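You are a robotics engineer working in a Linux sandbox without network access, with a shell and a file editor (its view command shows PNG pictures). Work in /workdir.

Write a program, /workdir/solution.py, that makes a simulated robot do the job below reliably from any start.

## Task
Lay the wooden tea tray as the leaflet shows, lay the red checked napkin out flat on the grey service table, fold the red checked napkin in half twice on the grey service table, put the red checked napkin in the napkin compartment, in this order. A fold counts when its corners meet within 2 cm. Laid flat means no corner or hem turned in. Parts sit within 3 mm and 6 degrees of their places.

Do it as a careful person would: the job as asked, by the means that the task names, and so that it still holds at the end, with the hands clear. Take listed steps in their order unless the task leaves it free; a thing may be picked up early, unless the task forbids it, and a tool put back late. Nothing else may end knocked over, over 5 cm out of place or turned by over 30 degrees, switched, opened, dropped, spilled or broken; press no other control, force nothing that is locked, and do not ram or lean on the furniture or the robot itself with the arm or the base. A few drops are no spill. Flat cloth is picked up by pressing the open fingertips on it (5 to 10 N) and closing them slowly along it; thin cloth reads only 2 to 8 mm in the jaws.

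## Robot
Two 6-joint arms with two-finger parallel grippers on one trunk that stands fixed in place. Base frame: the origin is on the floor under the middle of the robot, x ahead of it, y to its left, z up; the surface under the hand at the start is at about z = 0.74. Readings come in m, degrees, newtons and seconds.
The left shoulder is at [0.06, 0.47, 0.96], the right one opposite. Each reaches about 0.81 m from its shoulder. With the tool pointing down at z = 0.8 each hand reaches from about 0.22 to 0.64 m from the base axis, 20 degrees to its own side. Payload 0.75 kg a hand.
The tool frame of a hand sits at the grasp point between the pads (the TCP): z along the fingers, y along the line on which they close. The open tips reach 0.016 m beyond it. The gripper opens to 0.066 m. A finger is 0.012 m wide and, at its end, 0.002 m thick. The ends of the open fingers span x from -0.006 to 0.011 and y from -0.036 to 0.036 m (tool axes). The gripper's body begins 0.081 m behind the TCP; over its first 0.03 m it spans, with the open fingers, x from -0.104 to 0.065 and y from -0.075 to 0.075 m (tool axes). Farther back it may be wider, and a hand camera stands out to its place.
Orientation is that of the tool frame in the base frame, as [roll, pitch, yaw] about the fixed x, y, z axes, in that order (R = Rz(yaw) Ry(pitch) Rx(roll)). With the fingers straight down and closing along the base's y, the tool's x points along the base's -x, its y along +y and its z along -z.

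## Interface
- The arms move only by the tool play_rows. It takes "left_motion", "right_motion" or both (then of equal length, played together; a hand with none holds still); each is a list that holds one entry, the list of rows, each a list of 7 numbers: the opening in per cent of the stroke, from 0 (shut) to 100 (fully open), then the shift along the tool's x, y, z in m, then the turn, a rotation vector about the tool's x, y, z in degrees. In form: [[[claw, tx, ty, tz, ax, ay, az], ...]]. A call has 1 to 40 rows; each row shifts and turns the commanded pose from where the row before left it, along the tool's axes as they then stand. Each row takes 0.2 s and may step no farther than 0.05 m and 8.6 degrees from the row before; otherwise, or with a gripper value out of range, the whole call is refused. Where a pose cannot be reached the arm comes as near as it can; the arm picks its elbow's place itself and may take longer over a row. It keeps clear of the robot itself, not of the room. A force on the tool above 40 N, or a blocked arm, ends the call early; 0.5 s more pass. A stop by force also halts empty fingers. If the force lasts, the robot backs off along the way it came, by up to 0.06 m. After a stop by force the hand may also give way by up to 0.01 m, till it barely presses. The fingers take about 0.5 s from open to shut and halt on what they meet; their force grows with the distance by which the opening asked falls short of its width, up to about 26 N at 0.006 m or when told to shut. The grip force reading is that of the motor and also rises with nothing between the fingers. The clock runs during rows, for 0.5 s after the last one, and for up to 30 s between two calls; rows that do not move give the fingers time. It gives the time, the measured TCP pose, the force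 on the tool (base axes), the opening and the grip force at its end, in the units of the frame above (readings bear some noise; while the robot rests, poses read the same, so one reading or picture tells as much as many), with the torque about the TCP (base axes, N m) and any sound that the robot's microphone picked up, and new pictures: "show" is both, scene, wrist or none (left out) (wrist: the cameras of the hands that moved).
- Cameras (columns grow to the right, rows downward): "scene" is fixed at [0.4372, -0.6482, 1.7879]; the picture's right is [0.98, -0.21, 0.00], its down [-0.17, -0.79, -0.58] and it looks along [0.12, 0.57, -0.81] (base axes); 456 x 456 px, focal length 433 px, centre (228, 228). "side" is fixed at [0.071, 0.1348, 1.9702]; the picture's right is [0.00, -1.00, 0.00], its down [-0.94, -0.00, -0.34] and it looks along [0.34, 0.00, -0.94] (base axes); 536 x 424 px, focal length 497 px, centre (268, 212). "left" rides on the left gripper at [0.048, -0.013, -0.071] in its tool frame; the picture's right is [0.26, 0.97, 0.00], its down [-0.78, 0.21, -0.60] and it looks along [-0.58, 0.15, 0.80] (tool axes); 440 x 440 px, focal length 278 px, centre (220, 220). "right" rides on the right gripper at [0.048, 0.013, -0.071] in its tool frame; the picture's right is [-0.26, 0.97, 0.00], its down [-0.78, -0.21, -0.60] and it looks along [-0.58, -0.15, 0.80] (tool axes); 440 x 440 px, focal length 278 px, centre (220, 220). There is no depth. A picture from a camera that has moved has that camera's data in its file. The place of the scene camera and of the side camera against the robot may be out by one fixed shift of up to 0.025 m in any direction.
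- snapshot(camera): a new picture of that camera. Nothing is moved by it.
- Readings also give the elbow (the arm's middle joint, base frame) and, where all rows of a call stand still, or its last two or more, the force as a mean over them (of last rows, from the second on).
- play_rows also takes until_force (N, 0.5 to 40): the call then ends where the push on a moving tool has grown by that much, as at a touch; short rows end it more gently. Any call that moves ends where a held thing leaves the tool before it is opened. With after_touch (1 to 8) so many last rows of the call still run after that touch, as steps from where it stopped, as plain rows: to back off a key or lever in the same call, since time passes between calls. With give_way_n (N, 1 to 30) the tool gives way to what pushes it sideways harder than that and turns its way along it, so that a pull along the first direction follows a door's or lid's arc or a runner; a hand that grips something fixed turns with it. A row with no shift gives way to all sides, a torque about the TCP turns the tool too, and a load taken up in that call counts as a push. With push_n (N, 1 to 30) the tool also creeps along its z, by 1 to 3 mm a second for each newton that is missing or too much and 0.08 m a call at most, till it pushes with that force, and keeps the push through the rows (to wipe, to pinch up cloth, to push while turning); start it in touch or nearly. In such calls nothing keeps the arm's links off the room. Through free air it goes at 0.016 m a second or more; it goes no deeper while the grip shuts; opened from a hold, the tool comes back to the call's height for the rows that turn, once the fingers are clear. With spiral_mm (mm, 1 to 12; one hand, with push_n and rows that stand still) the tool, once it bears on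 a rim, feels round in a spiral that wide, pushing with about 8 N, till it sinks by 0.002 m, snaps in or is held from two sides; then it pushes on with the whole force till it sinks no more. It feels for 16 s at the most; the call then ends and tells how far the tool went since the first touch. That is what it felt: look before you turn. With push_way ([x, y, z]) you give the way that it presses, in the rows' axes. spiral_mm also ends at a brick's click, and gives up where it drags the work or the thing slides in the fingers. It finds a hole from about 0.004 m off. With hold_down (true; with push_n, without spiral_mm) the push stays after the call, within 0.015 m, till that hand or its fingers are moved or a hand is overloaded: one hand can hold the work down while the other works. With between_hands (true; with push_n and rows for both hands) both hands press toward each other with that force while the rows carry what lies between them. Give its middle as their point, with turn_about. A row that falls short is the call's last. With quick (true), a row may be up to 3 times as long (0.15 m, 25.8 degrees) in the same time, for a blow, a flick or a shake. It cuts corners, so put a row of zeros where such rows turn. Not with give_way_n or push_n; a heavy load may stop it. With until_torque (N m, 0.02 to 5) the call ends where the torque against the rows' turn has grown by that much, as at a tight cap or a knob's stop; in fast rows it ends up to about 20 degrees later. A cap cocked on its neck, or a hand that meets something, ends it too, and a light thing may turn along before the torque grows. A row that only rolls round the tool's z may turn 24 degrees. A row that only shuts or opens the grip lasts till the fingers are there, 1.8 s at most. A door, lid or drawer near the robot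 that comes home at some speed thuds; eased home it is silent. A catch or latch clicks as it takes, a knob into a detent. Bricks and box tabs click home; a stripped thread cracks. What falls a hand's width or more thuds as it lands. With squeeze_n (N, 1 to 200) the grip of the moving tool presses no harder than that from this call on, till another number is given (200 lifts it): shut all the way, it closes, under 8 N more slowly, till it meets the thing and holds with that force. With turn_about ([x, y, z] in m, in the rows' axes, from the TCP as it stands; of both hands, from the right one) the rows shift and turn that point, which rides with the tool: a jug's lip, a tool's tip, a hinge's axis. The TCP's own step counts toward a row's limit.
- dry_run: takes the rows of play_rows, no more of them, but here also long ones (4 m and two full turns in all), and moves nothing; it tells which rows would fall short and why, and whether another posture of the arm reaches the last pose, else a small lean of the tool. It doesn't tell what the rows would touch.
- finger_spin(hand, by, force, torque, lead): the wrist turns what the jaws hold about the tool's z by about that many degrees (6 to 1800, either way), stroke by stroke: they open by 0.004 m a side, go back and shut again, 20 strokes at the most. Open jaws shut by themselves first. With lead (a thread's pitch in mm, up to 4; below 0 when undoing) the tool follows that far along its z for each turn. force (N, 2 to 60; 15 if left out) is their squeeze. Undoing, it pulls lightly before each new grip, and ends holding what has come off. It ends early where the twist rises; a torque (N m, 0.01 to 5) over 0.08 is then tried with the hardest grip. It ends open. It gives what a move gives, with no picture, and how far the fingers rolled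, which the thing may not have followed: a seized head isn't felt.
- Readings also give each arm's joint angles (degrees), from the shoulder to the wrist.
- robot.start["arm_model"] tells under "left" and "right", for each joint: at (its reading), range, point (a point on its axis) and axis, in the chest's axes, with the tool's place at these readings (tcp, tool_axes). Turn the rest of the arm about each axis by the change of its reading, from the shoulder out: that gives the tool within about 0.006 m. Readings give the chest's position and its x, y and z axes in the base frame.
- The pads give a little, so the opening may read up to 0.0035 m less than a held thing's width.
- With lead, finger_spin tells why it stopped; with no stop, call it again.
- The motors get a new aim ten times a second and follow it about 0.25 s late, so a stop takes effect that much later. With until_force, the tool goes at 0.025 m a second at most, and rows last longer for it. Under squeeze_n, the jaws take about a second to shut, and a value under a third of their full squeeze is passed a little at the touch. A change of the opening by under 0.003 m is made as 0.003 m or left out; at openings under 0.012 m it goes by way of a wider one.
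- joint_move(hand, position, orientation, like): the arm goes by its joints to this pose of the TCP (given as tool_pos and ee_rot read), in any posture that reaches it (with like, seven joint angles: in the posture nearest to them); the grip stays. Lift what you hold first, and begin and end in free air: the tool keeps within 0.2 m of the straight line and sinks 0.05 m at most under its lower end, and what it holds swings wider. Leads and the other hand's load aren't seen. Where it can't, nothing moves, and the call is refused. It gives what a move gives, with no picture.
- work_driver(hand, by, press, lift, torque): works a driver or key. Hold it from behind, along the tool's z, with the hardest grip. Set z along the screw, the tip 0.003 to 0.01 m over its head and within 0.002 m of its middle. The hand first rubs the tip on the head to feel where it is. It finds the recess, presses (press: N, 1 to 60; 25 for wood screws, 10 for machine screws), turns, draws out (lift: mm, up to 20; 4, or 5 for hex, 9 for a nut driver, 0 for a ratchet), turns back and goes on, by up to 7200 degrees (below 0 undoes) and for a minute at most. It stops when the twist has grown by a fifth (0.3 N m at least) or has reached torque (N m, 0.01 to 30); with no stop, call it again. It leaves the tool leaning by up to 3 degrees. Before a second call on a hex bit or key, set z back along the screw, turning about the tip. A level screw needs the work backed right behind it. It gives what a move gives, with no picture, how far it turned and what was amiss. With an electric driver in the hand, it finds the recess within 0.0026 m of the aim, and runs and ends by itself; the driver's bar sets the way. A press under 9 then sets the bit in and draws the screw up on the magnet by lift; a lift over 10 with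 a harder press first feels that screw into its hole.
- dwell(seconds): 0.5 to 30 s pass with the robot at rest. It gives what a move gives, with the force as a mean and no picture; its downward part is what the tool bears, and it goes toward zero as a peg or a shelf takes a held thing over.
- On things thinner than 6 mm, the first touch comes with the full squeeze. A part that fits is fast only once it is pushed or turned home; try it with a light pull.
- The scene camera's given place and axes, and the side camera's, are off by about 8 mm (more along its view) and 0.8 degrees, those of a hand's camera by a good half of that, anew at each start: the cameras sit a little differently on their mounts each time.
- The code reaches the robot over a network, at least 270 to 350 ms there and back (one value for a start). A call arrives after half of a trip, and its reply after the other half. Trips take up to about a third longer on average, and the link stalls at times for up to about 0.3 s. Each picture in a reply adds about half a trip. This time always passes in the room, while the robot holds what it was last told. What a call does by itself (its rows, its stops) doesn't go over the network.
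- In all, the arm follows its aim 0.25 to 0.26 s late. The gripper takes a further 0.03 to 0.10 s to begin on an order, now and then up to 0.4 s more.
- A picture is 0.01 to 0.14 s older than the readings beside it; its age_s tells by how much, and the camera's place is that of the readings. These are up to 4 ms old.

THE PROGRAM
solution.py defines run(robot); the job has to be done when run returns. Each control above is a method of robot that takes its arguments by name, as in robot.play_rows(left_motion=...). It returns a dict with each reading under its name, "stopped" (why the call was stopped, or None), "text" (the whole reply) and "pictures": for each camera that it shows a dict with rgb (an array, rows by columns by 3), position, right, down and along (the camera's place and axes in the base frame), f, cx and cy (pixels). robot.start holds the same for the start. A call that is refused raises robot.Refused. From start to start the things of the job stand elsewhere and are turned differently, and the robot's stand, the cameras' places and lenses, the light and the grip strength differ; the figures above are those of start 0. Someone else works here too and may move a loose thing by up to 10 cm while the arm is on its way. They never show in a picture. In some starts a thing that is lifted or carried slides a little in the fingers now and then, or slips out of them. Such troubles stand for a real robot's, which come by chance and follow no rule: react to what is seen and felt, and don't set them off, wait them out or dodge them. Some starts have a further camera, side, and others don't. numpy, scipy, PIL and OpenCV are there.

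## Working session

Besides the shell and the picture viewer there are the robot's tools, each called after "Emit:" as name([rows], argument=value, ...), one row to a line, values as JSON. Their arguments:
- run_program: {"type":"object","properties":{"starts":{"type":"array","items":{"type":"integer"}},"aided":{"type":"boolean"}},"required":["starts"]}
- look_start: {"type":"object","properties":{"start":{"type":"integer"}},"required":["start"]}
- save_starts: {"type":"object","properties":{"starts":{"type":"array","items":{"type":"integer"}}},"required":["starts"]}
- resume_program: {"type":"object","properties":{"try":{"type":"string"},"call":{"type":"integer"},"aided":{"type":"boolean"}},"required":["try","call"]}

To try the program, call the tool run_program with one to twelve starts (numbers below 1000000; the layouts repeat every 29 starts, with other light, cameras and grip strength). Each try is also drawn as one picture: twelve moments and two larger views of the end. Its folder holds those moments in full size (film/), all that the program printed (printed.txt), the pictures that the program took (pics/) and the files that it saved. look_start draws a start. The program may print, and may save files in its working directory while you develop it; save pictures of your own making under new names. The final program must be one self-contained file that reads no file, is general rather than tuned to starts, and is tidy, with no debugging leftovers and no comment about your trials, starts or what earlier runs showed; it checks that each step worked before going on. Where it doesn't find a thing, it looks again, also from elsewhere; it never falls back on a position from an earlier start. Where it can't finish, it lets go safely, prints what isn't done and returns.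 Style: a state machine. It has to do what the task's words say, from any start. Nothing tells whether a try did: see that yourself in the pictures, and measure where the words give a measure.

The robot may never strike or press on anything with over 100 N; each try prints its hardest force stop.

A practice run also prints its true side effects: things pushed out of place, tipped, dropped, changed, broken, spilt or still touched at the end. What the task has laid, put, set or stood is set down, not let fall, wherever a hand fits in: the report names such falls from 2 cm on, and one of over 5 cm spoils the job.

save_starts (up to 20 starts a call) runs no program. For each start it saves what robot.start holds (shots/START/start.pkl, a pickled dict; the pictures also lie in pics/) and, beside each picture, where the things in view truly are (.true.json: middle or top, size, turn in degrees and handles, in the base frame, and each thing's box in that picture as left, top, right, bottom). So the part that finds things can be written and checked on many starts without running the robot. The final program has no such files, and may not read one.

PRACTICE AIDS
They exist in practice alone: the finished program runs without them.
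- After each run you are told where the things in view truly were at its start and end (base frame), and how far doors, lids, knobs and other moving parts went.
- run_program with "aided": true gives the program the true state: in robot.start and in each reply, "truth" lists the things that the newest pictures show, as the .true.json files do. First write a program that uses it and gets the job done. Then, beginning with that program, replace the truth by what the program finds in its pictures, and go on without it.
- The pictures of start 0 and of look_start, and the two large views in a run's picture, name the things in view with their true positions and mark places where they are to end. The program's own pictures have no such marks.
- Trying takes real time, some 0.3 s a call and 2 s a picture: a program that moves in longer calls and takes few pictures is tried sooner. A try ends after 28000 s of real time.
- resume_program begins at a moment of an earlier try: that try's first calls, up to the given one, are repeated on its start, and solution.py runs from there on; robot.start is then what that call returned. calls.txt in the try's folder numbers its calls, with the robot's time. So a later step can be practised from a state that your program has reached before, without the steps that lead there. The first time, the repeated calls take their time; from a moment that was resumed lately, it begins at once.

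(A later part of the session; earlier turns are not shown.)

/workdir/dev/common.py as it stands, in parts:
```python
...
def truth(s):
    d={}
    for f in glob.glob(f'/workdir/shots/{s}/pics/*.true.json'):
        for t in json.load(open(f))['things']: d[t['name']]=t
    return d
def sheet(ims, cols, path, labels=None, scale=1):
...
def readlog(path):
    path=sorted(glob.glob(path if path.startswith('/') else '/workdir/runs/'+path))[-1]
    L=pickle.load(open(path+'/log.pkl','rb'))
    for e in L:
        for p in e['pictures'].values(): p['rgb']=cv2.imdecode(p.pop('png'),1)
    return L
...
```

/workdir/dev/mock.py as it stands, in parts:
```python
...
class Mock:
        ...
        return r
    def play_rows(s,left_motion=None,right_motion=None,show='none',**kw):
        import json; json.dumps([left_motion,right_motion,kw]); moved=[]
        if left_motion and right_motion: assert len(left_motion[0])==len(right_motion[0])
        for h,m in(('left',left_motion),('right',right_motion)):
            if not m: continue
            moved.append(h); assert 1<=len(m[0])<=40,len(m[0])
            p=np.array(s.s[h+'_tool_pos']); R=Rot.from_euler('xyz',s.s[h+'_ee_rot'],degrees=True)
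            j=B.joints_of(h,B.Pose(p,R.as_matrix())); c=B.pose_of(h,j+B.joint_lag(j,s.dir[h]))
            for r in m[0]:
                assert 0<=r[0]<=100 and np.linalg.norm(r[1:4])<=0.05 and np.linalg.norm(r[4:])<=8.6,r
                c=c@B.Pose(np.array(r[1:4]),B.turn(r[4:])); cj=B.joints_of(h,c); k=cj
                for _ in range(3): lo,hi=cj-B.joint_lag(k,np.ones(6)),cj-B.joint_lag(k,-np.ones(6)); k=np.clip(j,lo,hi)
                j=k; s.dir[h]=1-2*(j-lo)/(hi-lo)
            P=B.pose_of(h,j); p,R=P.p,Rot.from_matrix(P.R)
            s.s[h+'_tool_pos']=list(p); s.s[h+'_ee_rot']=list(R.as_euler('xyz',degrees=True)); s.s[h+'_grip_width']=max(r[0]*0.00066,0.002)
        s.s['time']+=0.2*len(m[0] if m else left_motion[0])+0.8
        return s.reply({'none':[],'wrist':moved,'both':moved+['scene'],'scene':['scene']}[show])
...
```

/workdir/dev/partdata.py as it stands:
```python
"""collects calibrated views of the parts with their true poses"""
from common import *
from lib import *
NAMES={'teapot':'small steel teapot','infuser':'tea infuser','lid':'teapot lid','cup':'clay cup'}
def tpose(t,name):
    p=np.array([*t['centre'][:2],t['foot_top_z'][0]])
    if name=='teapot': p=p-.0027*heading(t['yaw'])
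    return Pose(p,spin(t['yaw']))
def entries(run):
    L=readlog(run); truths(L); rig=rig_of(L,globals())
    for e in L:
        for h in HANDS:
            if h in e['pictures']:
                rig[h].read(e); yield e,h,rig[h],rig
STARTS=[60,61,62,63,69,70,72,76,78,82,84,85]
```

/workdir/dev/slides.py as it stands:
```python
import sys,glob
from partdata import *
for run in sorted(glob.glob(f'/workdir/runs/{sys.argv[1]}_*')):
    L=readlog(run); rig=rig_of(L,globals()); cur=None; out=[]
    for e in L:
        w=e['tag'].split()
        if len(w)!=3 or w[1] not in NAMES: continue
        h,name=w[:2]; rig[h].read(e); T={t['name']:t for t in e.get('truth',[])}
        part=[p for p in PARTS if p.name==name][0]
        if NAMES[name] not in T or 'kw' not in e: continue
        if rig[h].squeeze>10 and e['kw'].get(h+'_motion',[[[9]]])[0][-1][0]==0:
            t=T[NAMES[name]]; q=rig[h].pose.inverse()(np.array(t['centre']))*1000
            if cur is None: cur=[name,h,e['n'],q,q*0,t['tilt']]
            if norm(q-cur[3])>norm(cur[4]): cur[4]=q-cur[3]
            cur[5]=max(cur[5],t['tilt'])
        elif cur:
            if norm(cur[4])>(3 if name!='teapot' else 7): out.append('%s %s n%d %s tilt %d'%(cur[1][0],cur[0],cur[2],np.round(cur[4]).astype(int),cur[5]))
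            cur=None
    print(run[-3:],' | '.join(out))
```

View /workdir/runs/021_start163/film.png

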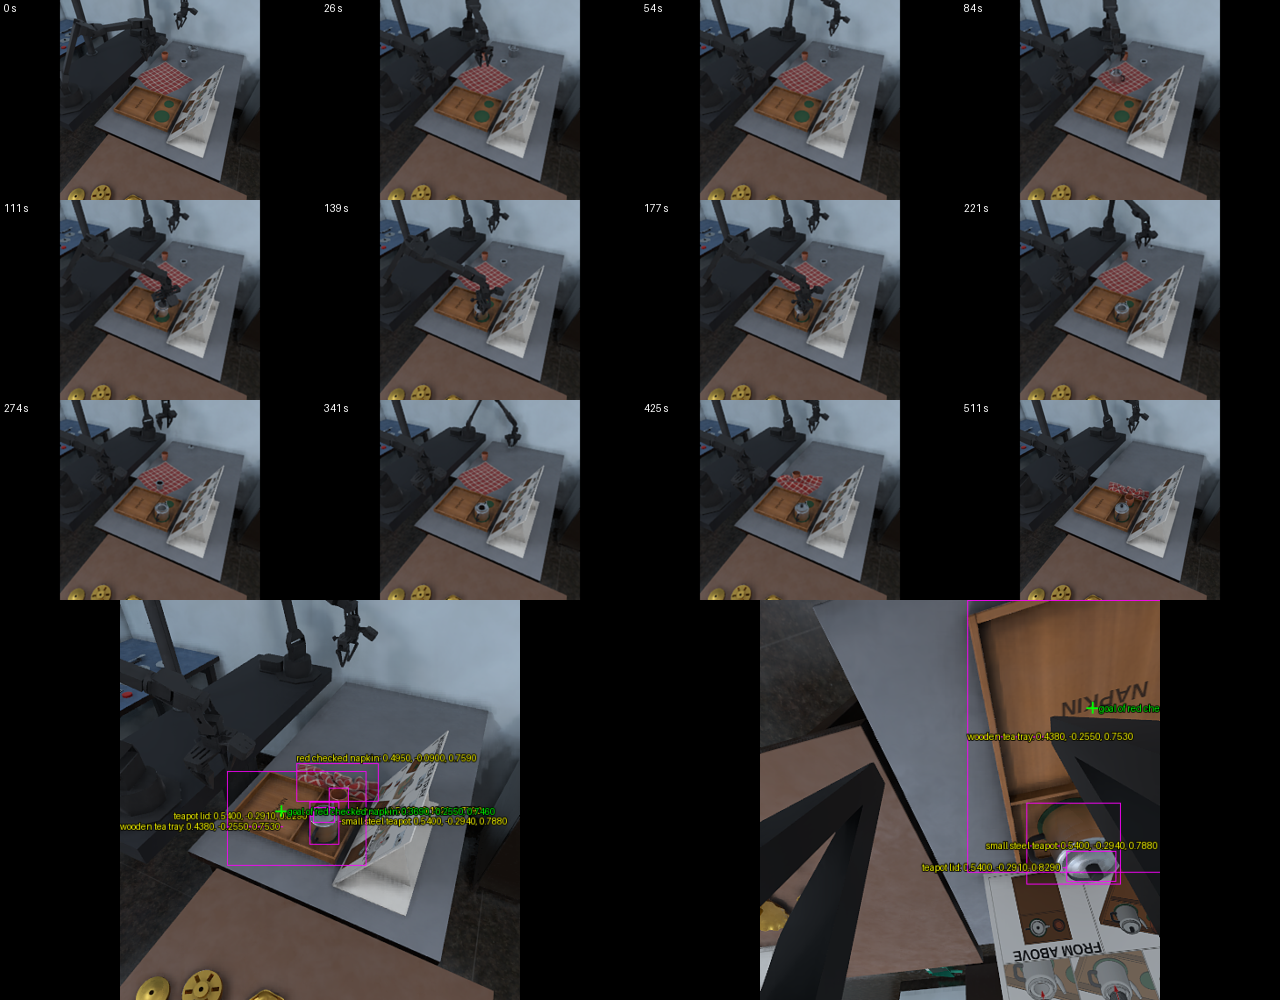

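```bash
cd /workdir/dev; cat show.py; cat common.py | head -80; python3 - <<'EOF'
from common import *
for r in ('021_start163','021_start169','021_start171'):
    L=readlog(r); print(r,[(i,e['tag']) for i,e in enumerate(L) if e['pictures'] and ('left cup' in e['tag'] or 'left lid' in e['tag'])])
EOF
```

```text
"""show.py RUN cam tag1,tag2 starts... : sheet of snapshots"""
import sys
from common import *
run,cam,tags=sys.argv[1:4]; ims=[]; lab=[]; tags=tags.split(',')
for s in sys.argv[4:]:
    L=readlog(f'{run}_start{s}')
    for t in tags:
        c=cam
        if ':' in t: c,t=t.split(':')
        k=-1
        if '#' in t: t,k=t.split('#'); k=int(k)
        es=[e for e in L if e['tag']==t and c in e['pictures']]
        if not es: ims.append(np.zeros((10,10,3),np.uint8)); lab.append(''); continue
        p=es[min(k,len(es)-1)]['pictures'][c]
        if c=='side': im=ortho(p,.17,.66,-.19,.39,.745,.0018)
        elif c=='scene':
            u=proj(p,[.42,.07,.8]); d=np.linalg.norm(p['position']-[.42,.07,.8]); h=p['f']*.27/d; im=crop(p['rgb'],u,h,150/h)[0]
        else: im=cv2.resize(p['rgb'],(300,300),interpolation=cv2.INTER_AREA)
        ims.append(np.clip(im*(110/max(im.mean(),40))**.7,0,255).astype(np.uint8)); lab.append(f'{s} {t}')
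sheet(ims,len(tags) if len(tags)>2 else 4 if len(tags)==2 else 5,'/workdir/view/a.png',lab)
import pickle, json, glob, os, numpy as np, cv2
from PIL import Image, ImageDraw
def load(s):
    return pickle.load(open(f'/workdir/shots/{s}/start.pkl','rb'))
def truth(s):
    d={}
    for f in glob.glob(f'/workdir/shots/{s}/pics/*.true.json'):
        for t in json.load(open(f))['things']: d[t['name']]=t
    return d
def sheet(ims, cols, path, labels=None, scale=1):
    ims=[np.asarray(i) for i in ims]
    ims=[np.dstack([i]*3) if i.ndim==2 else i for i in ims]
    if scale!=1: ims=[cv2.resize(i,None,fx=scale,fy=scale,interpolation=cv2.INTER_CUBIC if scale>1 else cv2.INTER_AREA) for i in ims]
    h=max(i.shape[0] for i in ims); w=max(i.shape[1] for i in ims)
    rows=(len(ims)+cols-1)//cols
    S=np.zeros((rows*h,cols*w,3),np.uint8)
    for k,i in enumerate(ims):
        r,c=divmod(k,cols); S[r*h:r*h+i.shape[0],c*w:c*w+i.shape[1]]=i
        if labels: cv2.putText(S,str(labels[k]),(c*w+4,r*h+16),0,0.55,(255,255,0),1,cv2.LINE_AA)
    Image.fromarray(S).save(path)
def proj(p,X):
    d=np.asarray(X,float)-p['position']; z=d@p['along']
    return np.stack([p['cx']+p['f']*(d@p['right'])/z,p['cy']+p['f']*(d@p['down'])/z],-1)
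def back(p,uv,z):
    uv=np.asarray(uv,float)
    d=np.asarray(p['along'])+((uv[...,0:1]-p['cx'])*p['right']+(uv[...,1:2]-p['cy'])*p['down'])/p['f']
    return p['position']+d*((z-p['position'][2])/d[...,2:3])
def circ(c,r,z,n=64):
    a=np.linspace(0,2*np.pi,n,endpoint=False); return np.stack([c[0]+r*np.cos(a),c[1]+r*np.sin(a),np.full(n,z)],1)
def crop(im,c,h,k,gain=1.0):
    M=np.array([[k,0,(h-c[0])*k],[0,k,(h-c[1])*k]],float)
    o=cv2.warpAffine(im,M,(int(2*h*k),int(2*h*k)),flags=cv2.INTER_CUBIC)
    return np.clip(o*gain,0,255).astype(np.uint8),(lambda uv:(np.asarray(uv)-c+h)*k)
def dots(im,uv,col=(255,255,0),r=1):
    for u in np.asarray(uv).reshape(-1,2):
        if np.all(np.abs(u)<1e4): cv2.circle(im,(int(round(u[0]*16)),int(round(u[1]*16))),r*16,col,-1,cv2.LINE_AA,4)
def ortho(p,x0,x1,y0,y1,z,res=0.001):
    """rows: x falling, columns: y falling (as the robot sees it)"""
    X,Y=np.meshgrid(np.arange(x1,x0,-res),np.arange(y1,y0,-res),indexing='ij')
    uv=proj(p,np.stack([X,Y,np.full_like(X,z)],-1)).astype(np.float32)
    return cv2.remap(p['rgb'],uv[...,0]-0.5,uv[...,1]-0.5,cv2.INTER_CUBIC)
def readlog(path):
    path=sorted(glob.glob(path if path.startswith('/') else '/workdir/runs/'+path))[-1]
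    L=pickle.load(open(path+'/log.pkl','rb'))
    for e in L:
        for p in e['pictures'].values(): p['rgb']=cv2.imdecode(p.pop('png'),1)
    return L
np.set_printoptions(precision=4,suppress=True,linewidth=200)
from scipy.spatial.transform import Rotation as _Rot
def views(L,lib,h):
    """calibrated views of a log: [(entry, View, tool)]"""
    Pose,View=lib['Pose'],lib['View']
    tool=lambda e:Pose(np.array(e[h+'_tool_pos']),_Rot.from_euler('xyz',e[h+'_ee_rot'],degrees=True).as_matrix())
    es=[e for e in L if h in e['pictures']]
    best=None
    for e in [e for e in es if e[h+'_grip_width']>.0655][:4]:
        m=tool(e).inverse()@View(e['pictures'][h]).camera; m.R=_Rot.from_matrix(m.R).as_matrix()
        r=lib['locate_camera'](e['pictures'][h],m,0.066)
        if best is None or r[1]>best[1]: best=r
    out=[]
    for e in es:
        v=View(e['pictures'][h],tool(e)@best[0]); lib['hide_fingers'](v,tool(e),e[h+'_grip_width']); out.append((e,v,tool(e)))
    return out
def truths(L):
    T={}
    for e in L:
        for t in e.get('truth',[]): T[t['name']]=t
        e['T']=dict(T)
    for e in L: e['T']={**T,**e['T']}
def draw(v,pts,k=1,gain=1.3,c=None,h=220,mask=False):
    im=v.rgb.copy()
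    if mask: im[...,2]=np.where(v.clear<.5,np.maximum(im[...,2],90),im[...,2])
    im,T=crop(im,np.array([220,220]) if c is None else c,h,k,gain)
    for P,col in zip(pts,[(255,255,0),(0,255,255),(255,0,255),(0,255,0)]*5): dots(im,T(v.project(P)),col)
    return im
def scatter(x,y,c=None,w=260,h=220,title=''):
    im=np.full((h,w,3),255,np.uint8); x=np.asarray(x,float); y=np.asarray(y,float); c=np.zeros(len(x),int) if c is None else np.asarray(c,int)
    x0,x1,y0,y1=x.min(),x.max(),y.min(),y.max(); U=lambda a:10+(a-x0)/(x1-x0+1e-12)*(w-20); V=lambda b:h-16-(b-y0)/(y1-y0+1e-12)*(h-36)
    cv2.line(im,(0,int(V(0))),(w,int(V(0))),(200,200,200)); cv2.line(im,(int(np.clip(U(0),-9,w+9)),0),(int(np.clip(U(0),-9,w+9)),h),(200,200,200))
    for a,b,k in zip(x,y,c): cv2.circle(im,(int(U(a)),int(V(b))),1,[(220,0,0),(0,0,220),(0,160,0),(200,0,200),(0,0,0)][k%5],-1)
021_start163 [(162, 'left lid reach'), (163, 'left lid reach'), (170, 'left lid take'), (171, 'left lid carry'), (175, 'left lid set'), (196, 'left cup reach'), (197, 'left cup reach'), (203, 'left cup take'), (204, 'left cup carry'), (208, 'left cup set')]
021_start169 [(293, 'left lid reach'), (294, 'left lid reach'), (301, 'left lid take'), (302, 'left lid carry'), (306, 'left lid set')]
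021_start171 [(132, 'left lid reach'), (133, 'left lid reach'), (139, 'left lid take'), (140, 'left lid carry'), (144, 'left lid set'), (165, 'left cup reach'), (166, 'left cup reach'), (172, 'left cup take'), (173, 'left cup carry'), (177, 'left cup set')]
```

```bash
cd /workdir/dev; python3 - <<'EOF'
from common import *
ims=[];lab=[]
for r,idx in (('021_start163',(196,197,203,204)),('021_start169',(293,294,301,302)),('021_start171',(132,133,139,140))):
    L=readlog(r)
    for i in idx:
        im=cv2.resize(L[i]['pictures']['left']['rgb'],(330,330),interpolation=cv2.INTER_AREA)
        ims.append(np.clip(im*(110/max(im.mean(),40))**.7,0,255).astype(np.uint8)); lab.append(f'{r[-3:]} {i}')
sheet(ims,4,'/workdir/view/a.png',lab)
EOF
```

```text
(no output)
```

View /workdir/view/a.png

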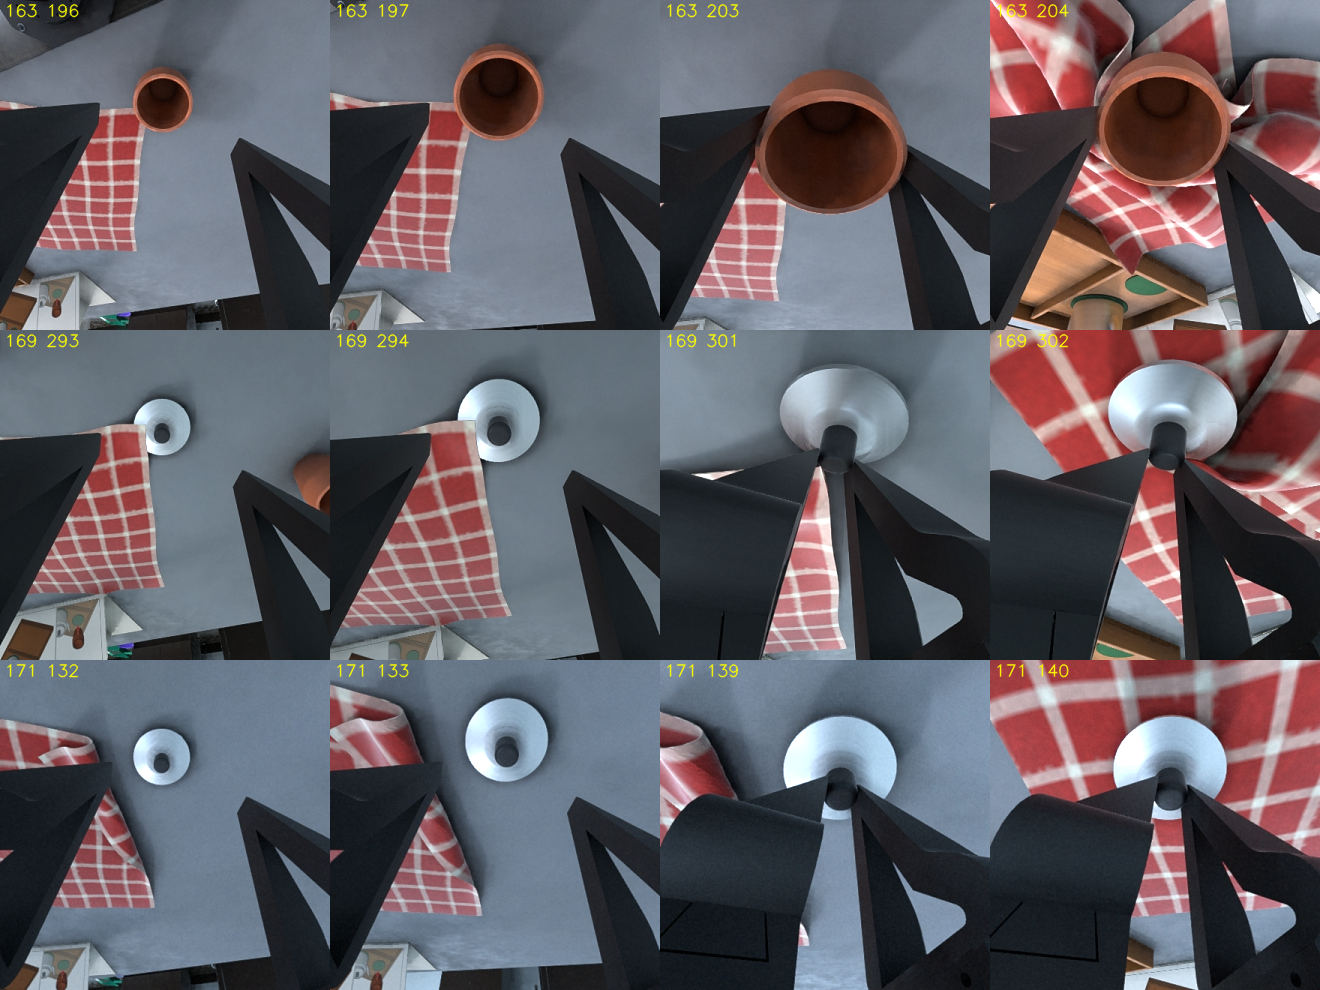

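```bash
cd /workdir/dev; python3 - <<'EOF'
from common import *
for r,part in (('021_start163','clay cup'),('021_start169','teapot lid'),('021_start171','teapot lid'),('021_start167','wooden tea tray')):
    L=readlog(r); last=None; print(r)
    for i,e in enumerate(L):
        T={t['name']:t for t in e.get('truth',[])}
        if part=='wooden tea tray':
            if part in T:
                c=np.array(T[part]['centre'])
                if last is None or np.abs(c-last).max()>.002: print(i,e['tag'],e['time'],c,T[part].get('turn'),e['left_tool_pos'],e['right_tool_pos']); last=c
                j=i
            continue
        if 'red checked napkin' in T:
            c=np.array(T['red checked napkin']['own_corners'])
            if last is None or np.abs(c-last).max()>.003: print(i,e['tag'],np.round(c[0],3),T.get(part,{}).get('centre'),e['left_tool_pos']); last=c
L=readlog('021_start167')
for i,e in enumerate(L):
    T={t['name']:t for t in e.get('truth',[])}
    if 225<i<270 and e['pictures']: print(i,e['tag'],round(e['time']),T.get('wooden tea tray',{}).get('centre'),e['right_tool_pos'],e['stopped'])
EOF
```

```text
021_start163
0 start [0.315 0.284 0.741] [0.295, 0.311, 0.771] [0.3822, 0.4068, 1.0042]
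204 left cup carry [0.343 0.075 0.741] [0.36, 0.016, 0.772] [0.3678, 0.0114, 0.8058]
205 left cup set [0.344 0.076 0.741] [0.362, 0.01, 0.771] [0.3698, 0.006, 0.8046]
206 left cup set [0.34  0.074 0.741] [0.357, 0.017, 0.772] [0.3612, 0.01, 0.7846]
219 right cup carry [ 0.519 -0.036  0.741] [0.539, -0.18, 0.81] [0.3179, 0.4257, 0.958]
021_start169
0 start [0.327 0.257 0.755] [0.339, 0.27, 0.755] [0.3599, 0.3039, 1.0547]
299 left lid take [0.332 0.262 0.754] [0.34, 0.271, 0.755] [0.3403, 0.2615, 0.7719]
300 left lid take [0.336 0.262 0.764] [0.339, 0.269, 0.755] [0.3427, 0.2603, 0.7775]
301 left lid take [0.334 0.267 0.772] [0.331, 0.278, 0.764] [0.34, 0.2645, 0.7859]
302 left lid carry [0.314 0.011 0.776] [0.314, 0.023, 0.767] [0.3157, 0.0029, 0.7911]
303 left lid set [0.321 0.006 0.77 ] [0.321, 0.017, 0.761] [0.3228, -0.0022, 0.7861]
304 left lid set [0.327 0.003 0.755] [0.323, 0.018, 0.756] [0.3209, -0.001, 0.7789]
313 right lid take [0.324 0.006 0.755] [0.324, 0.017, 0.755] [0.3213, 0.4151, 0.9647]
315 right lid take [0.316 0.011 0.776] [0.319, 0.018, 0.776] [0.3212, 0.4152, 0.9647]
316 right lid carry [ 0.488 -0.347  0.85 ] [0.492, -0.344, 0.85] [0.3208, 0.4152, 0.9648]
317 right lid set [ 0.491 -0.35   0.847] [0.495, -0.346, 0.847] [0.3208, 0.4152, 0.9649]
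319 right lid set [ 0.489 -0.348  0.84 ] [0.494, -0.344, 0.84] [0.3206, 0.4153, 0.9649]
321 right lid set [ 0.489 -0.351  0.839] [0.494, -0.347, 0.839] [0.3206, 0.4153, 0.965]
323 right lid set [ 0.49  -0.348  0.839] [0.495, -0.344, 0.839] [0.3205, 0.4153, 0.965]
325 right lid set [ 0.549 -0.381  0.805] [0.493, -0.346, 0.833] [0.3204, 0.4153, 0.9651]
021_start171
0 start [0.382 0.26  0.777] [0.402, 0.245, 0.755] [0.3391, 0.2442, 1.054]
100 left infuser carry [0.362 0.12  0.741] [0.402, 0.245, 0.755] [0.4084, 0.0088, 0.7983]
140 left lid carry [0.369 0.093 0.741] [0.407, 0.008, 0.769] [0.4094, 0.0087, 0.7921]
021_start167
0 start 0.0 [ 0.438 -0.255  0.753] None [0.3544, 0.2983, 1.0659] [0.2873, -0.0249, 1.0646]
255 right cup carry 486.7 [ 0.446 -0.292  0.753] None [0.3163, 0.4183, 0.9581] [0.5397, -0.1706, 0.8316]
258 right cup set 491.1 [ 0.447 -0.304  0.753] None [0.3162, 0.4184, 0.9582] [0.5422, -0.1781, 0.808]
264 right cup set 498.1 [ 0.448 -0.307  0.753] None [0.3161, 0.4184, 0.9584] [0.5419, -0.2055, 0.7715]
265 right cup set 499.7 [ 0.446 -0.309  0.753] None [0.3161, 0.4184, 0.9584] [0.5402, -0.2076, 0.813]
281 right cup set 524.7 [ 0.446 -0.311  0.753] None [0.3158, 0.4188, 0.959] [0.5366, -0.1775, 0.8007]
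282 right cup set 526.0 [ 0.446 -0.317  0.753] None [0.3158, 0.4188, 0.959] [0.5437, -0.1853, 0.8001]
229 check lid 434 [0.438, -0.255, 0.753] [0.5371, -0.2919, 0.9025] None
231 left cup reach 438 [0.438, -0.255, 0.753] [0.2994, -0.4024, 0.9587] None
232 left cup reach 440 [0.438, -0.255, 0.753] [0.299, -0.4025, 0.9586] None
238 left cup take 450 [0.438, -0.255, 0.753] [0.298, -0.4027, 0.958] None
239 left cup carry 456 [0.438, -0.255, 0.753] [0.2977, -0.4028, 0.9581] None
243 left cup set 462 [0.438, -0.255, 0.753] [0.2977, -0.4027, 0.9581] None
245 right cup reach 469 [0.438, -0.255, 0.753] [0.3369, -0.0107, 0.9262] None
246 right cup reach 471 [0.438, -0.255, 0.753] [0.3575, 0.0133, 0.8593] None
254 right cup take 482 [0.438, -0.255, 0.753] [0.3547, 0.0136, 0.8128] None
255 right cup carry 487 [0.446, -0.292, 0.753] [0.5397, -0.1706, 0.8316] None
266 check cup 502 [0.446, -0.309, 0.753] [0.5249, -0.1898, 0.9044] None
267 right cup reach 503 [0.446, -0.309, 0.753] [0.5108, -0.1904, 0.9313] None
268 right cup reach 505 [0.446, -0.309, 0.753] [0.5626, -0.1546, 0.8587] None
```

```bash
cd /workdir/dev; python3 - <<'EOF'
from common import *
L=readlog('021_start167')
for i,e in enumerate(L):
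    T={t['name']:t for t in e.get('truth',[])}
    if 252<i<267: print(i,e['tag'],round(e['time']),T.get('clay cup',{}).get('centre'),e['right_tool_pos'],e['right_grip_width'],e['right_wrist_force'],e['stopped'],len(e['kw'].get('right_motion',[[]])[0]), e['text'][-100:].replace('\n',' ') if 'sound' in e['text'] else '')
ims=[];lab=[]
for i in (246,254,255,266):
    im=cv2.resize(L[i]['pictures']['right']['rgb'],(330,330),interpolation=cv2.INTER_AREA)
    ims.append(np.clip(im*(110/max(im.mean(),40))**.7,0,255).astype(np.uint8)); lab.append(f'{i}')
sheet(ims,4,'/workdir/view/a.png',lab)
from scipy.spatial.transform import Rotation as R
e=L[254]; p=np.array(e['right_tool_pos']); M=R.from_euler('xyz',e['right_ee_rot'],degrees=True).as_matrix()
for r in L[255]['kw']['right_motion'][0]:
    p=p+M@np.array(r[1:4]); M=M@R.from_rotvec(r[4:],degrees=True).as_matrix(); print(np.round(p,3),end=' ')
EOF
grep -c . /workdir/runs/021_start167/printed.txt; python3 slides.py 021 | tail -30
```

```text
253 right cup take 481 [0.356, 0.01, 0.771] [0.3566, 0.0136, 0.7961] 0.0564 [-2.0, -3.2, 0.6] None 1 
254 right cup take 482 [0.354, 0.011, 0.788] [0.3547, 0.0136, 0.8128] 0.0564 [0.3, 0.8, -3.8] None 4 
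255 right cup carry 487 [0.543, -0.166, 0.795] [0.5397, -0.1706, 0.8316] 0.0543 [8.2, 7.0, -2.4] None 15 
256 right cup set 488 [0.543, -0.16, 0.782] [0.5369, -0.1659, 0.8172] 0.0545 [3.5, 7.6, 7.1] None 3 
257 right cup set 490 [0.543, -0.159, 0.78] [0.5359, -0.1666, 0.8142] 0.0543 [-1.4, 8.1, 10.6] None 3 
258 right cup set 491 [0.55, -0.169, 0.776] [0.5422, -0.1781, 0.808] 0.0543 [-7.4, 2.8, 13.0] None 3 
259 right cup set 492 [0.551, -0.169, 0.776] [0.5426, -0.1783, 0.8079] 0.0543 [-0.3, 6.1, 16.0] None 2 
260 right cup set 494 [0.551, -0.169, 0.776] [0.5425, -0.1784, 0.8077] 0.0543 [-1.7, 5.7, 20.4] None 2 
261 right cup set 495 [0.551, -0.169, 0.776] [0.5426, -0.1784, 0.8075] 0.0543 [-7.6, 1.5, 21.7] None 2 
262 right cup set 496 [0.551, -0.169, 0.775] [0.5426, -0.1784, 0.8072] 0.0543 [-8.6, 2.1, 24.0] None 2 
263 right cup set 497 [0.551, -0.169, 0.775] [0.5425, -0.1784, 0.8062] 0.0543 [-4.0, 5.0, 28.1] None 2 
264 right cup set 498 [0.564, -0.144, 0.775] [0.5419, -0.2055, 0.7715] 0.0659 [1.2, 2.0, 1.8] None 1 
265 right cup set 500 [0.566, -0.152, 0.771] [0.5402, -0.2076, 0.813] 0.0659 [0.4, 0.1, -2.8] None 4 
266 check cup 502 [0.566, -0.152, 0.771] [0.5249, -0.1898, 0.9044] 0.0659 [7.9, 4.6, -0.6] None 6 
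[0.351 0.007 0.786] [ 0.375 -0.003  0.804] [ 0.395 -0.018  0.804] [ 0.413 -0.035  0.79 ] [ 0.433 -0.049  0.79 ] [ 0.453 -0.064  0.791] [ 0.472 -0.079  0.791] [ 0.481 -0.086  0.796] [ 0.493 -0.09   0.831] [ 0.507 -0.108  0.826] [ 0.519 -0.127  0.814] [ 0.531 -0.147  0.828] [ 0.541 -0.169  0.829] [ 0.543 -0.182  0.829] [ 0.543 -0.182  0.829] 1
145 l teapot n23 [ 3 -4 21] tilt 1 | l infuser n57 [ 4 -5 -4] tilt 5 | r infuser n72 [-3 -3 -2] tilt 5 | l lid n131 [ 3 -1  4] tilt 1 | r lid n147 [-3 -4  1] tilt 1 | r cup n180 [-3 -3  1] tilt 1
147 l infuser n73 [2 1 3] tilt 1 | r infuser n104 [3 2 5] tilt 1 | l lid n127 [3 0 3] tilt 1 | r lid n143 [2 3 2] tilt 1 | l cup n181 [1 0 3] tilt 1
148 r teapot n81 [ 6 11 -2] tilt 6 | l infuser n171 [-4  3 -1] tilt 1 | r infuser n186 [3 5 0] tilt 2 | l lid n321 [-3  1 -1] tilt 1 | r lid n336 [3 5 1] tilt 2 | l cup n355 [-4  2  0] tilt 1 | r cup n371 [4 1 1] tilt 1
150 r infuser n72 [-2 -3  1] tilt 6 | r lid n111 [-3 -2  1] tilt 1
152 l infuser n56 [ 2  1 -4] tilt 1 | r infuser n72 [-7 -4  1] tilt 9 | l lid n208 [-2 -1 -2] tilt 1 | r lid n224 [-5 -4  3] tilt 2 | l cup n243 [-4 -1  3] tilt 2 | r cup n257 [-3 -3  1] tilt 1
155 r teapot n39 [-6  0 -3] tilt 1 | r infuser n77 [-4  3 -1] tilt 8 | l lid n201 [-1  3  1] tilt 1 | r lid n217 [-3  4 -3] tilt 1 | l cup n236 [0 4 3] tilt 1 | r cup n252 [-3  1 -3] tilt 2
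156 l teapot n21 [-1 -6 -4] tilt 1 | l infuser n176 [ 4 -5  3] tilt 1 | r infuser n191 [-4  0  0] tilt 2 | l lid n295 [7 3 6] tilt 2 | r lid n310 [-4  0  0] tilt 1 | l cup n328 [ 7 -4  6] tilt 1 | r cup n343 [-3 -1 -1] tilt 2
159 r infuser n127 [-7 -1 -2] tilt 7 | l lid n255 [1 1 3] tilt 1 | r lid n269 [-5  0 -2] tilt 1 | l cup n287 [1 2 3] tilt 1 | r cup n301 [-4 -1 -1] tilt 2
163 l infuser n113 [ 1 -1 -4] tilt 4 | r infuser n128 [-7 19 24] tilt 1 | l lid n169 [-3 -2  1] tilt 1 | l cup n202 [ 7  0 15] tilt 2
167 r infuser n178 [-1  1 -4] tilt 1 | r lid n217 [-1  1 -4] tilt 1 | r cup n253 [-16   1   7] tilt 34
169 l infuser n153 [ 3 -1  2] tilt 0 | r infuser n169 [4 3 2] tilt 10 | l lid n300 [10 -2  3] tilt 31 | r lid n314 [4 3 1] tilt 2
171 r infuser n113 [ 0  3 -3] tilt 1 | l lid n138 [1 0 5] tilt 1 | r lid n152 [ 1  3 -3] tilt 1 | r cup n185 [ 3  2 -2] tilt 2
```

View /workdir/view/a.png

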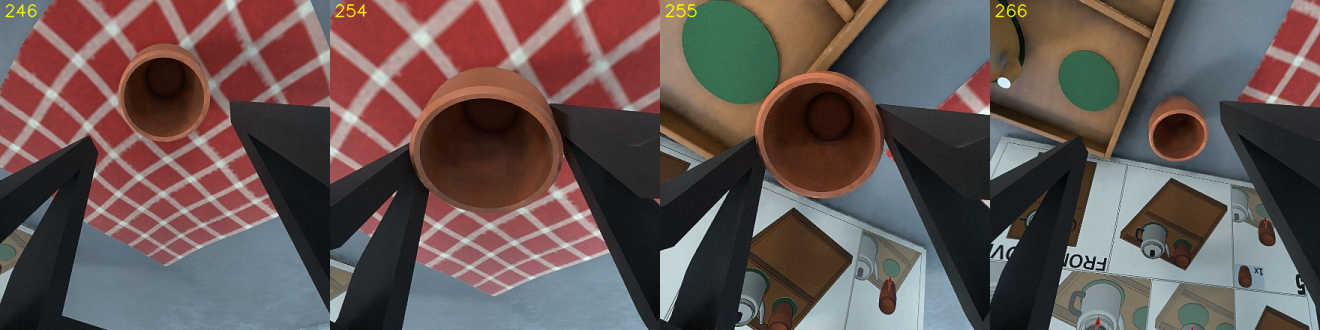

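```bash
cd /workdir/dev; cp -r src old/src_021; cat src/f_napkin.py src/g_folding.py; python3 - <<'EOF'
from common import *
T=truth(0)
for k in T: print(k,T[k].get('size'))
EOF
```

```text
# ---------------------------------------------------------------- seeing the napkin

NAPKIN_SIDE = 0.322


def disc(radius):
    size = 2 * int(round(radius)) + 1
    return cv2.getStructuringElement(cv2.MORPH_ELLIPSE, (size, size))


def largest_patch(mask):
    labels, count = ndimage.label(mask)
    if count == 0:
        return mask.astype(bool)
    return labels == 1 + np.argmax(np.bincount(labels.ravel())[1:])


def red_and_pale(view, plan, clear):
    """Two maps over a plan, each 1 at its threshold: the napkin's red checks, and its pale stripes and hem."""
    smooth = np.log(cv2.GaussianBlur(view.rgb.astype(np.float32), (0, 0), 0.8) + 4)
    pixels = view.project(plan.points)
    colour = np.dstack([sample(smooth[..., k], pixels) for k in range(3)])
    r, g, b = np.moveaxis(colour, 2, 0)
    rough = ((r - g) - 1.5 * np.maximum(g - b, 0) > 0.3) & clear
    gap = plan.cell * ndimage.distance_transform_edt(~(rough | ((r - b > 0.35) & clear)))
    around = (gap > 0.015) & (gap < 0.05) & clear
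    table = np.median(colour[around], 0) if around.any() else np.full(3, np.median(g))
    r, g, b = np.moveaxis(colour - table, 2, 0)
    return ((r - g) - 2 * np.maximum(g - b, 0)) / 0.35, (r + (r - g) - 2 * np.maximum(g - b - 0.1, 0)) / 0.35


class Cloth:
    """The napkin's footprint on a level plane round a point, put together from one or more pictures."""

    def __init__(self, views, near, span=0.36, z=TABLE_Z + 0.001):
        self.plan = plan = Plan(near[:2] - span, near[:2] + span, 0.0015, z)
        weight, red, pale = 1e-6, 0.0, 0.0
        for view in views:
            sight, clear = plan.points - view.camera.p, plan.laid(view, view.clear) > 0.99
            share = clear * (-sight[..., 2] / np.sum(sight ** 2, -1) ** 1.5) ** 2
            maps = np.clip(red_and_pale(view, plan, clear), -1, 2)
            weight, red, pale = weight + share, red + share * maps[0], pale + share * maps[1]
        self.seen, self.red, self.pale = weight > 1e-3, red / weight, pale / weight
        checks = cv2.morphologyEx((self.red > 1).astype(np.uint8), cv2.MORPH_OPEN, disc(1))
        core = largest_patch(cv2.morphologyEx(checks, cv2.MORPH_CLOSE, disc(7)))
        border = (ndimage.distance_transform_edt(~core) < 0.02 / plan.cell) & (self.pale > 1)
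        whole = cv2.morphologyEx((core | border).astype(np.uint8), cv2.MORPH_CLOSE, disc(2))
        self.mask = ndimage.binary_fill_holes(largest_patch(cv2.morphologyEx(whole, cv2.MORPH_OPEN, disc(2))))
        self.area = self.mask.sum() * plan.cell ** 2
        if self.area < 0.001:
            raise Trouble("the napkin is not in sight")
        contour = max(cv2.findContours(self.mask.astype(np.uint8), cv2.RETR_EXTERNAL, cv2.CHAIN_APPROX_NONE)[0], key=len)
        self.rim = plan.at(contour[:, 0, ::-1])
        self.centre = plan.points[self.mask].mean(0)
        self.yaw = wrap(cv2.minAreaRect(self.rim[:, :2].astype(np.float32))[2], 90)
        self.corners = np.array([self.corner(self.yaw + diagonal) for diagonal in (45, 135, 225, 315)])

    def corner(self, diagonal):
        """Where the two stretches of the rim meet that run up to its farthest point along a bearing."""
        tip = self.rim[np.argmax(self.rim @ heading(diagonal))]
        away = self.rim - tip
        distance, side = np.linalg.norm(away, axis=1), away @ heading(diagonal + 90)
        normals, offsets = [], []
        for sign in (1, -1):
            points = self.rim[(distance > 0.008) & (distance < 0.05) & (sign * side > 0), :2]
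            if len(points) < 5:
                return tip
            normal = np.linalg.svd(points - points.mean(0), full_matrices=False)[2][1]
            normals.append(normal)
            offsets.append(normal @ points.mean(0))
        crossing = at_height(np.linalg.lstsq(np.array(normals), np.array(offsets), rcond=None)[0], tip[2])
        return crossing if norm(crossing - tip) < 0.01 else tip

    def edge(self, start, way, breadth=0.025):
        """How far the cloth reaches from a point along a direction, and how wide a red strip runs along it there.

        The strip is the lower of two layers, showing beyond the pale hem of the upper one.
        """
        steps = np.arange(-0.08, 0.4, 0.0005)
        across = np.linspace(-breadth, breadth, 21)[:, None, None] * np.cross(UP, way)
        cells = self.plan.cells(start + steps[:, None] * way + across)[..., ::-1]
        inside = sample(self.mask.astype(np.float32), cells) > 0.5
        lines, last = np.arange(len(cells)), np.max(np.arange(len(steps)) * inside, 1)
        beyond = cells[lines, np.minimum(last + 10, len(steps) - 1)]
        lines = lines[(last > 50) & (sample(self.seen.astype(np.float32), beyond) > 0.99)]
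        if len(lines) < 4:
            raise Trouble("an edge of the napkin is hidden")
        inward = np.median(sample(self.red, cells[lines[:, None], last[lines, None] - np.arange(6, 50)]), 0)
        hem = inward < 0.6 * np.maximum.accumulate(np.maximum(inward, 1.5))
        return float(np.median(steps[last[lines]])), 0.0005 * (6 + np.argmax(np.r_[hem, True]))


# ---------------------------------------------------------------- handling the napkin

def facing(forward, lean):
    """Tool axes with the camera behind, the fingers leaning forward, and the jaws closing across that."""
    return spin(forward) @ turn([0, -lean, 0]) @ DOWN


def toe(axes):
    """The point between the finger ends that meets the table first, in the tool frame."""
    return TIP - [0.005 * np.clip(axes[2, 0] / 0.1, -1, 1), 0, 0]


def standing_on(point, axes):
    return Pose(point - axes @ toe(axes), axes)


@dataclass
class Span:
    """Both hands on one line over the table, the left one ahead along its bearing, the jaws closing across it."""
    centre: np.ndarray
    bearing: float
    length: float
    leans: tuple
    cameras_inward: tuple = (False, False)

    def outward(self, hand):
        return heading(self.bearing) * (1 if hand == "left" else -1)

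    def end(self, hand, height=0.0):
        return at_height(self.centre + self.length / 2 * self.outward(hand), TABLE_Z + height)

    def through(self, left, right):
        return replace(self, centre=(left + right) / 2, bearing=bearing(left - right), length=norm(level(left - right)))

    def upright(self, hand, height=0.0):
        """A hand's pose at its end of the line, with both fingertips equally high."""
        index, outward = HANDS.index(hand), self.outward(hand)
        lean = self.leans[index]
        return standing_on(self.end(hand, height), facing(bearing(outward), -lean) if self.cameras_inward[index]
                           else facing(bearing(-outward), lean))

    def pose(self, hand, height):
        """The same, rolled about the line no more than the hand's reach demands."""
        upright = self.upright(hand, height)
        rolled = (upright.turned(turn(roll * self.outward(hand)), self.end(hand, height))
                  for roll in sorted(range(-55, 56), key=abs))
        return next((pose for pose in rolled if within_reach(hand, pose)), upright)

    def poses(self, height):
        return {hand: self.pose(hand, height) for hand in HANDS}


def press_down(rig, goals, opening, push):
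    """Sets the open fingertips on the cloth, both of a hand equally; gives the options that keep them pressed."""
    rig.settle({hand: goal.raised(0.014) for hand, goal in goals.items()}, within=0.0015, tries=2)
    paths = {}
    for hand, goal in goals.items():
        outward = unit(level(goal.p - SHOULDERS[hand]))
        braced = goal.turned(turn(0.8 * np.cross(UP, outward)), goal(TIP))
        paths[hand] = [goal.raised(0.006), braced.shifted(-0.003 * outward - 0.004 * UP)]
    rig.follow(paths, step=0.005, rest=1)
    pressed = {"push_n": push, "push_way": unit(sum(-goal.R[2] for goal in goals.values())).tolist()}
    rig.grip(goals, opening, 3, **pressed)
    level_fingers(rig, goals, pressed)
    return pressed


def level_fingers(rig, goals, pressed):
    """Rocks the pressed hands until the line between the fingertips slopes as in the goal poses."""
    for _ in range(2):
        errors = {hand: turn_vector(goals[hand].R @ rig[hand].pose.R.T) @ unit(np.cross(goals[hand].R[:, 1], UP))
                  for hand in goals}
        if max(map(abs, errors.values())) < 0.25:
            return
        rows = {}
        for hand, error in errors.items():
            axes, claw = rig[hand].pose.R, 100 * rig[hand].claw / FULL_OPENING
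            roll = axes.T @ unit(np.cross(axes[:, 1], UP)) * (error + 0.2 * np.sign(error)) * (abs(error) >= 0.25)
            rows[hand] = [[claw, *(TIP - turn(roll) @ TIP), *roll]] + 2 * [[claw] + 6 * [0]]
        rig.play(rows, **pressed)


def gather(rig, hands, pressed, pinned=None):
    """Shuts the pressed fingers slowly; with `pinned`, the finger on that side stays where it is."""
    rows = {}
    for hand in hands:
        widths = np.r_[np.linspace(rig[hand].claw, 0.0125, 9), 0.004, 0.004]
        toward = np.zeros(3) if pinned is None else rig[hand].pose.R.T @ pinned
        rows[hand] = [[100 * after / FULL_OPENING * (after > 0.01), *toward * (before - after) / 2, 0, 0, 0]
                      for before, after in zip(widths, widths[1:])]
        rig[hand].direction[1] = -1
    rig.play(rows, **pressed)


def look_at_edges(rig, span, opening):
    """Hovers low over both ends of a span; gives for each the cloth's edge and the breadth of its bare lower layer."""
    rig.follow({hand: [span.pose(hand, 0.12), span.pose(hand, 0.055)] for hand in HANDS}, opening, rest=1, show=True)
    found, views = {}, dict(rig.views)
    for hand in HANDS:
        end, outward, pictures = span.end(hand), span.outward(hand), [views[hand]]
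        for aside in (0.025, -0.025, None):
            try:
                reach, strip = Cloth(pictures, end, 0.1).edge(end, outward, 0.018)
                break
            except Trouble:
                if aside is None:
                    raise
                rig.go(hand, span.pose(hand, 0.08).shifted(aside * outward), rest=1, show=True)
                pictures.append(rig.views[hand])
        found[hand] = end + reach * outward, strip
    return found


def lay_down(rig, span, way, travel):
    """Draws the hanging napkin along the table until the hands arrive at the span, and lets go of it."""
    stations = [replace(span, centre=span.centre - share * travel * way).poses(height)
                for share, height in ((1, 0.152), (0.67, 0.125), (0.42, 0.085), (0.17, 0.035), (0, 0.012))]
    rig.follow({hand: [stations[0][hand]] for hand in HANDS}, step=0.02, rest=2)
    rig.follow({hand: [station[hand] for station in stations[1:]] for hand in HANDS}, step=0.02, rest=1)
    held = {hand: rig[hand].opening for hand in HANDS}
    rig.grip(HANDS, 0.022, 1)
    rig.follow({hand: [stations[-1][hand].shifted(ahead * way + up * UP)
                       for ahead, up in ((0.012, 0.006), (0.03, 0.025), (0.02, 0.13))] for hand in HANDS}, step=0.012)
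    return held
small steel teapot [0.137, 0.08, 0.08]
tea infuser [0.058, 0.058, 0.048]
teapot lid [0.058, 0.058, 0.03]
clay cup [0.057, 0.056, 0.062]
red checked napkin None
grey service table [1.18, 0.68]
napkin compartment [0.232, 0.2]
wooden tea tray [0.246, 0.352, 0.026]
```

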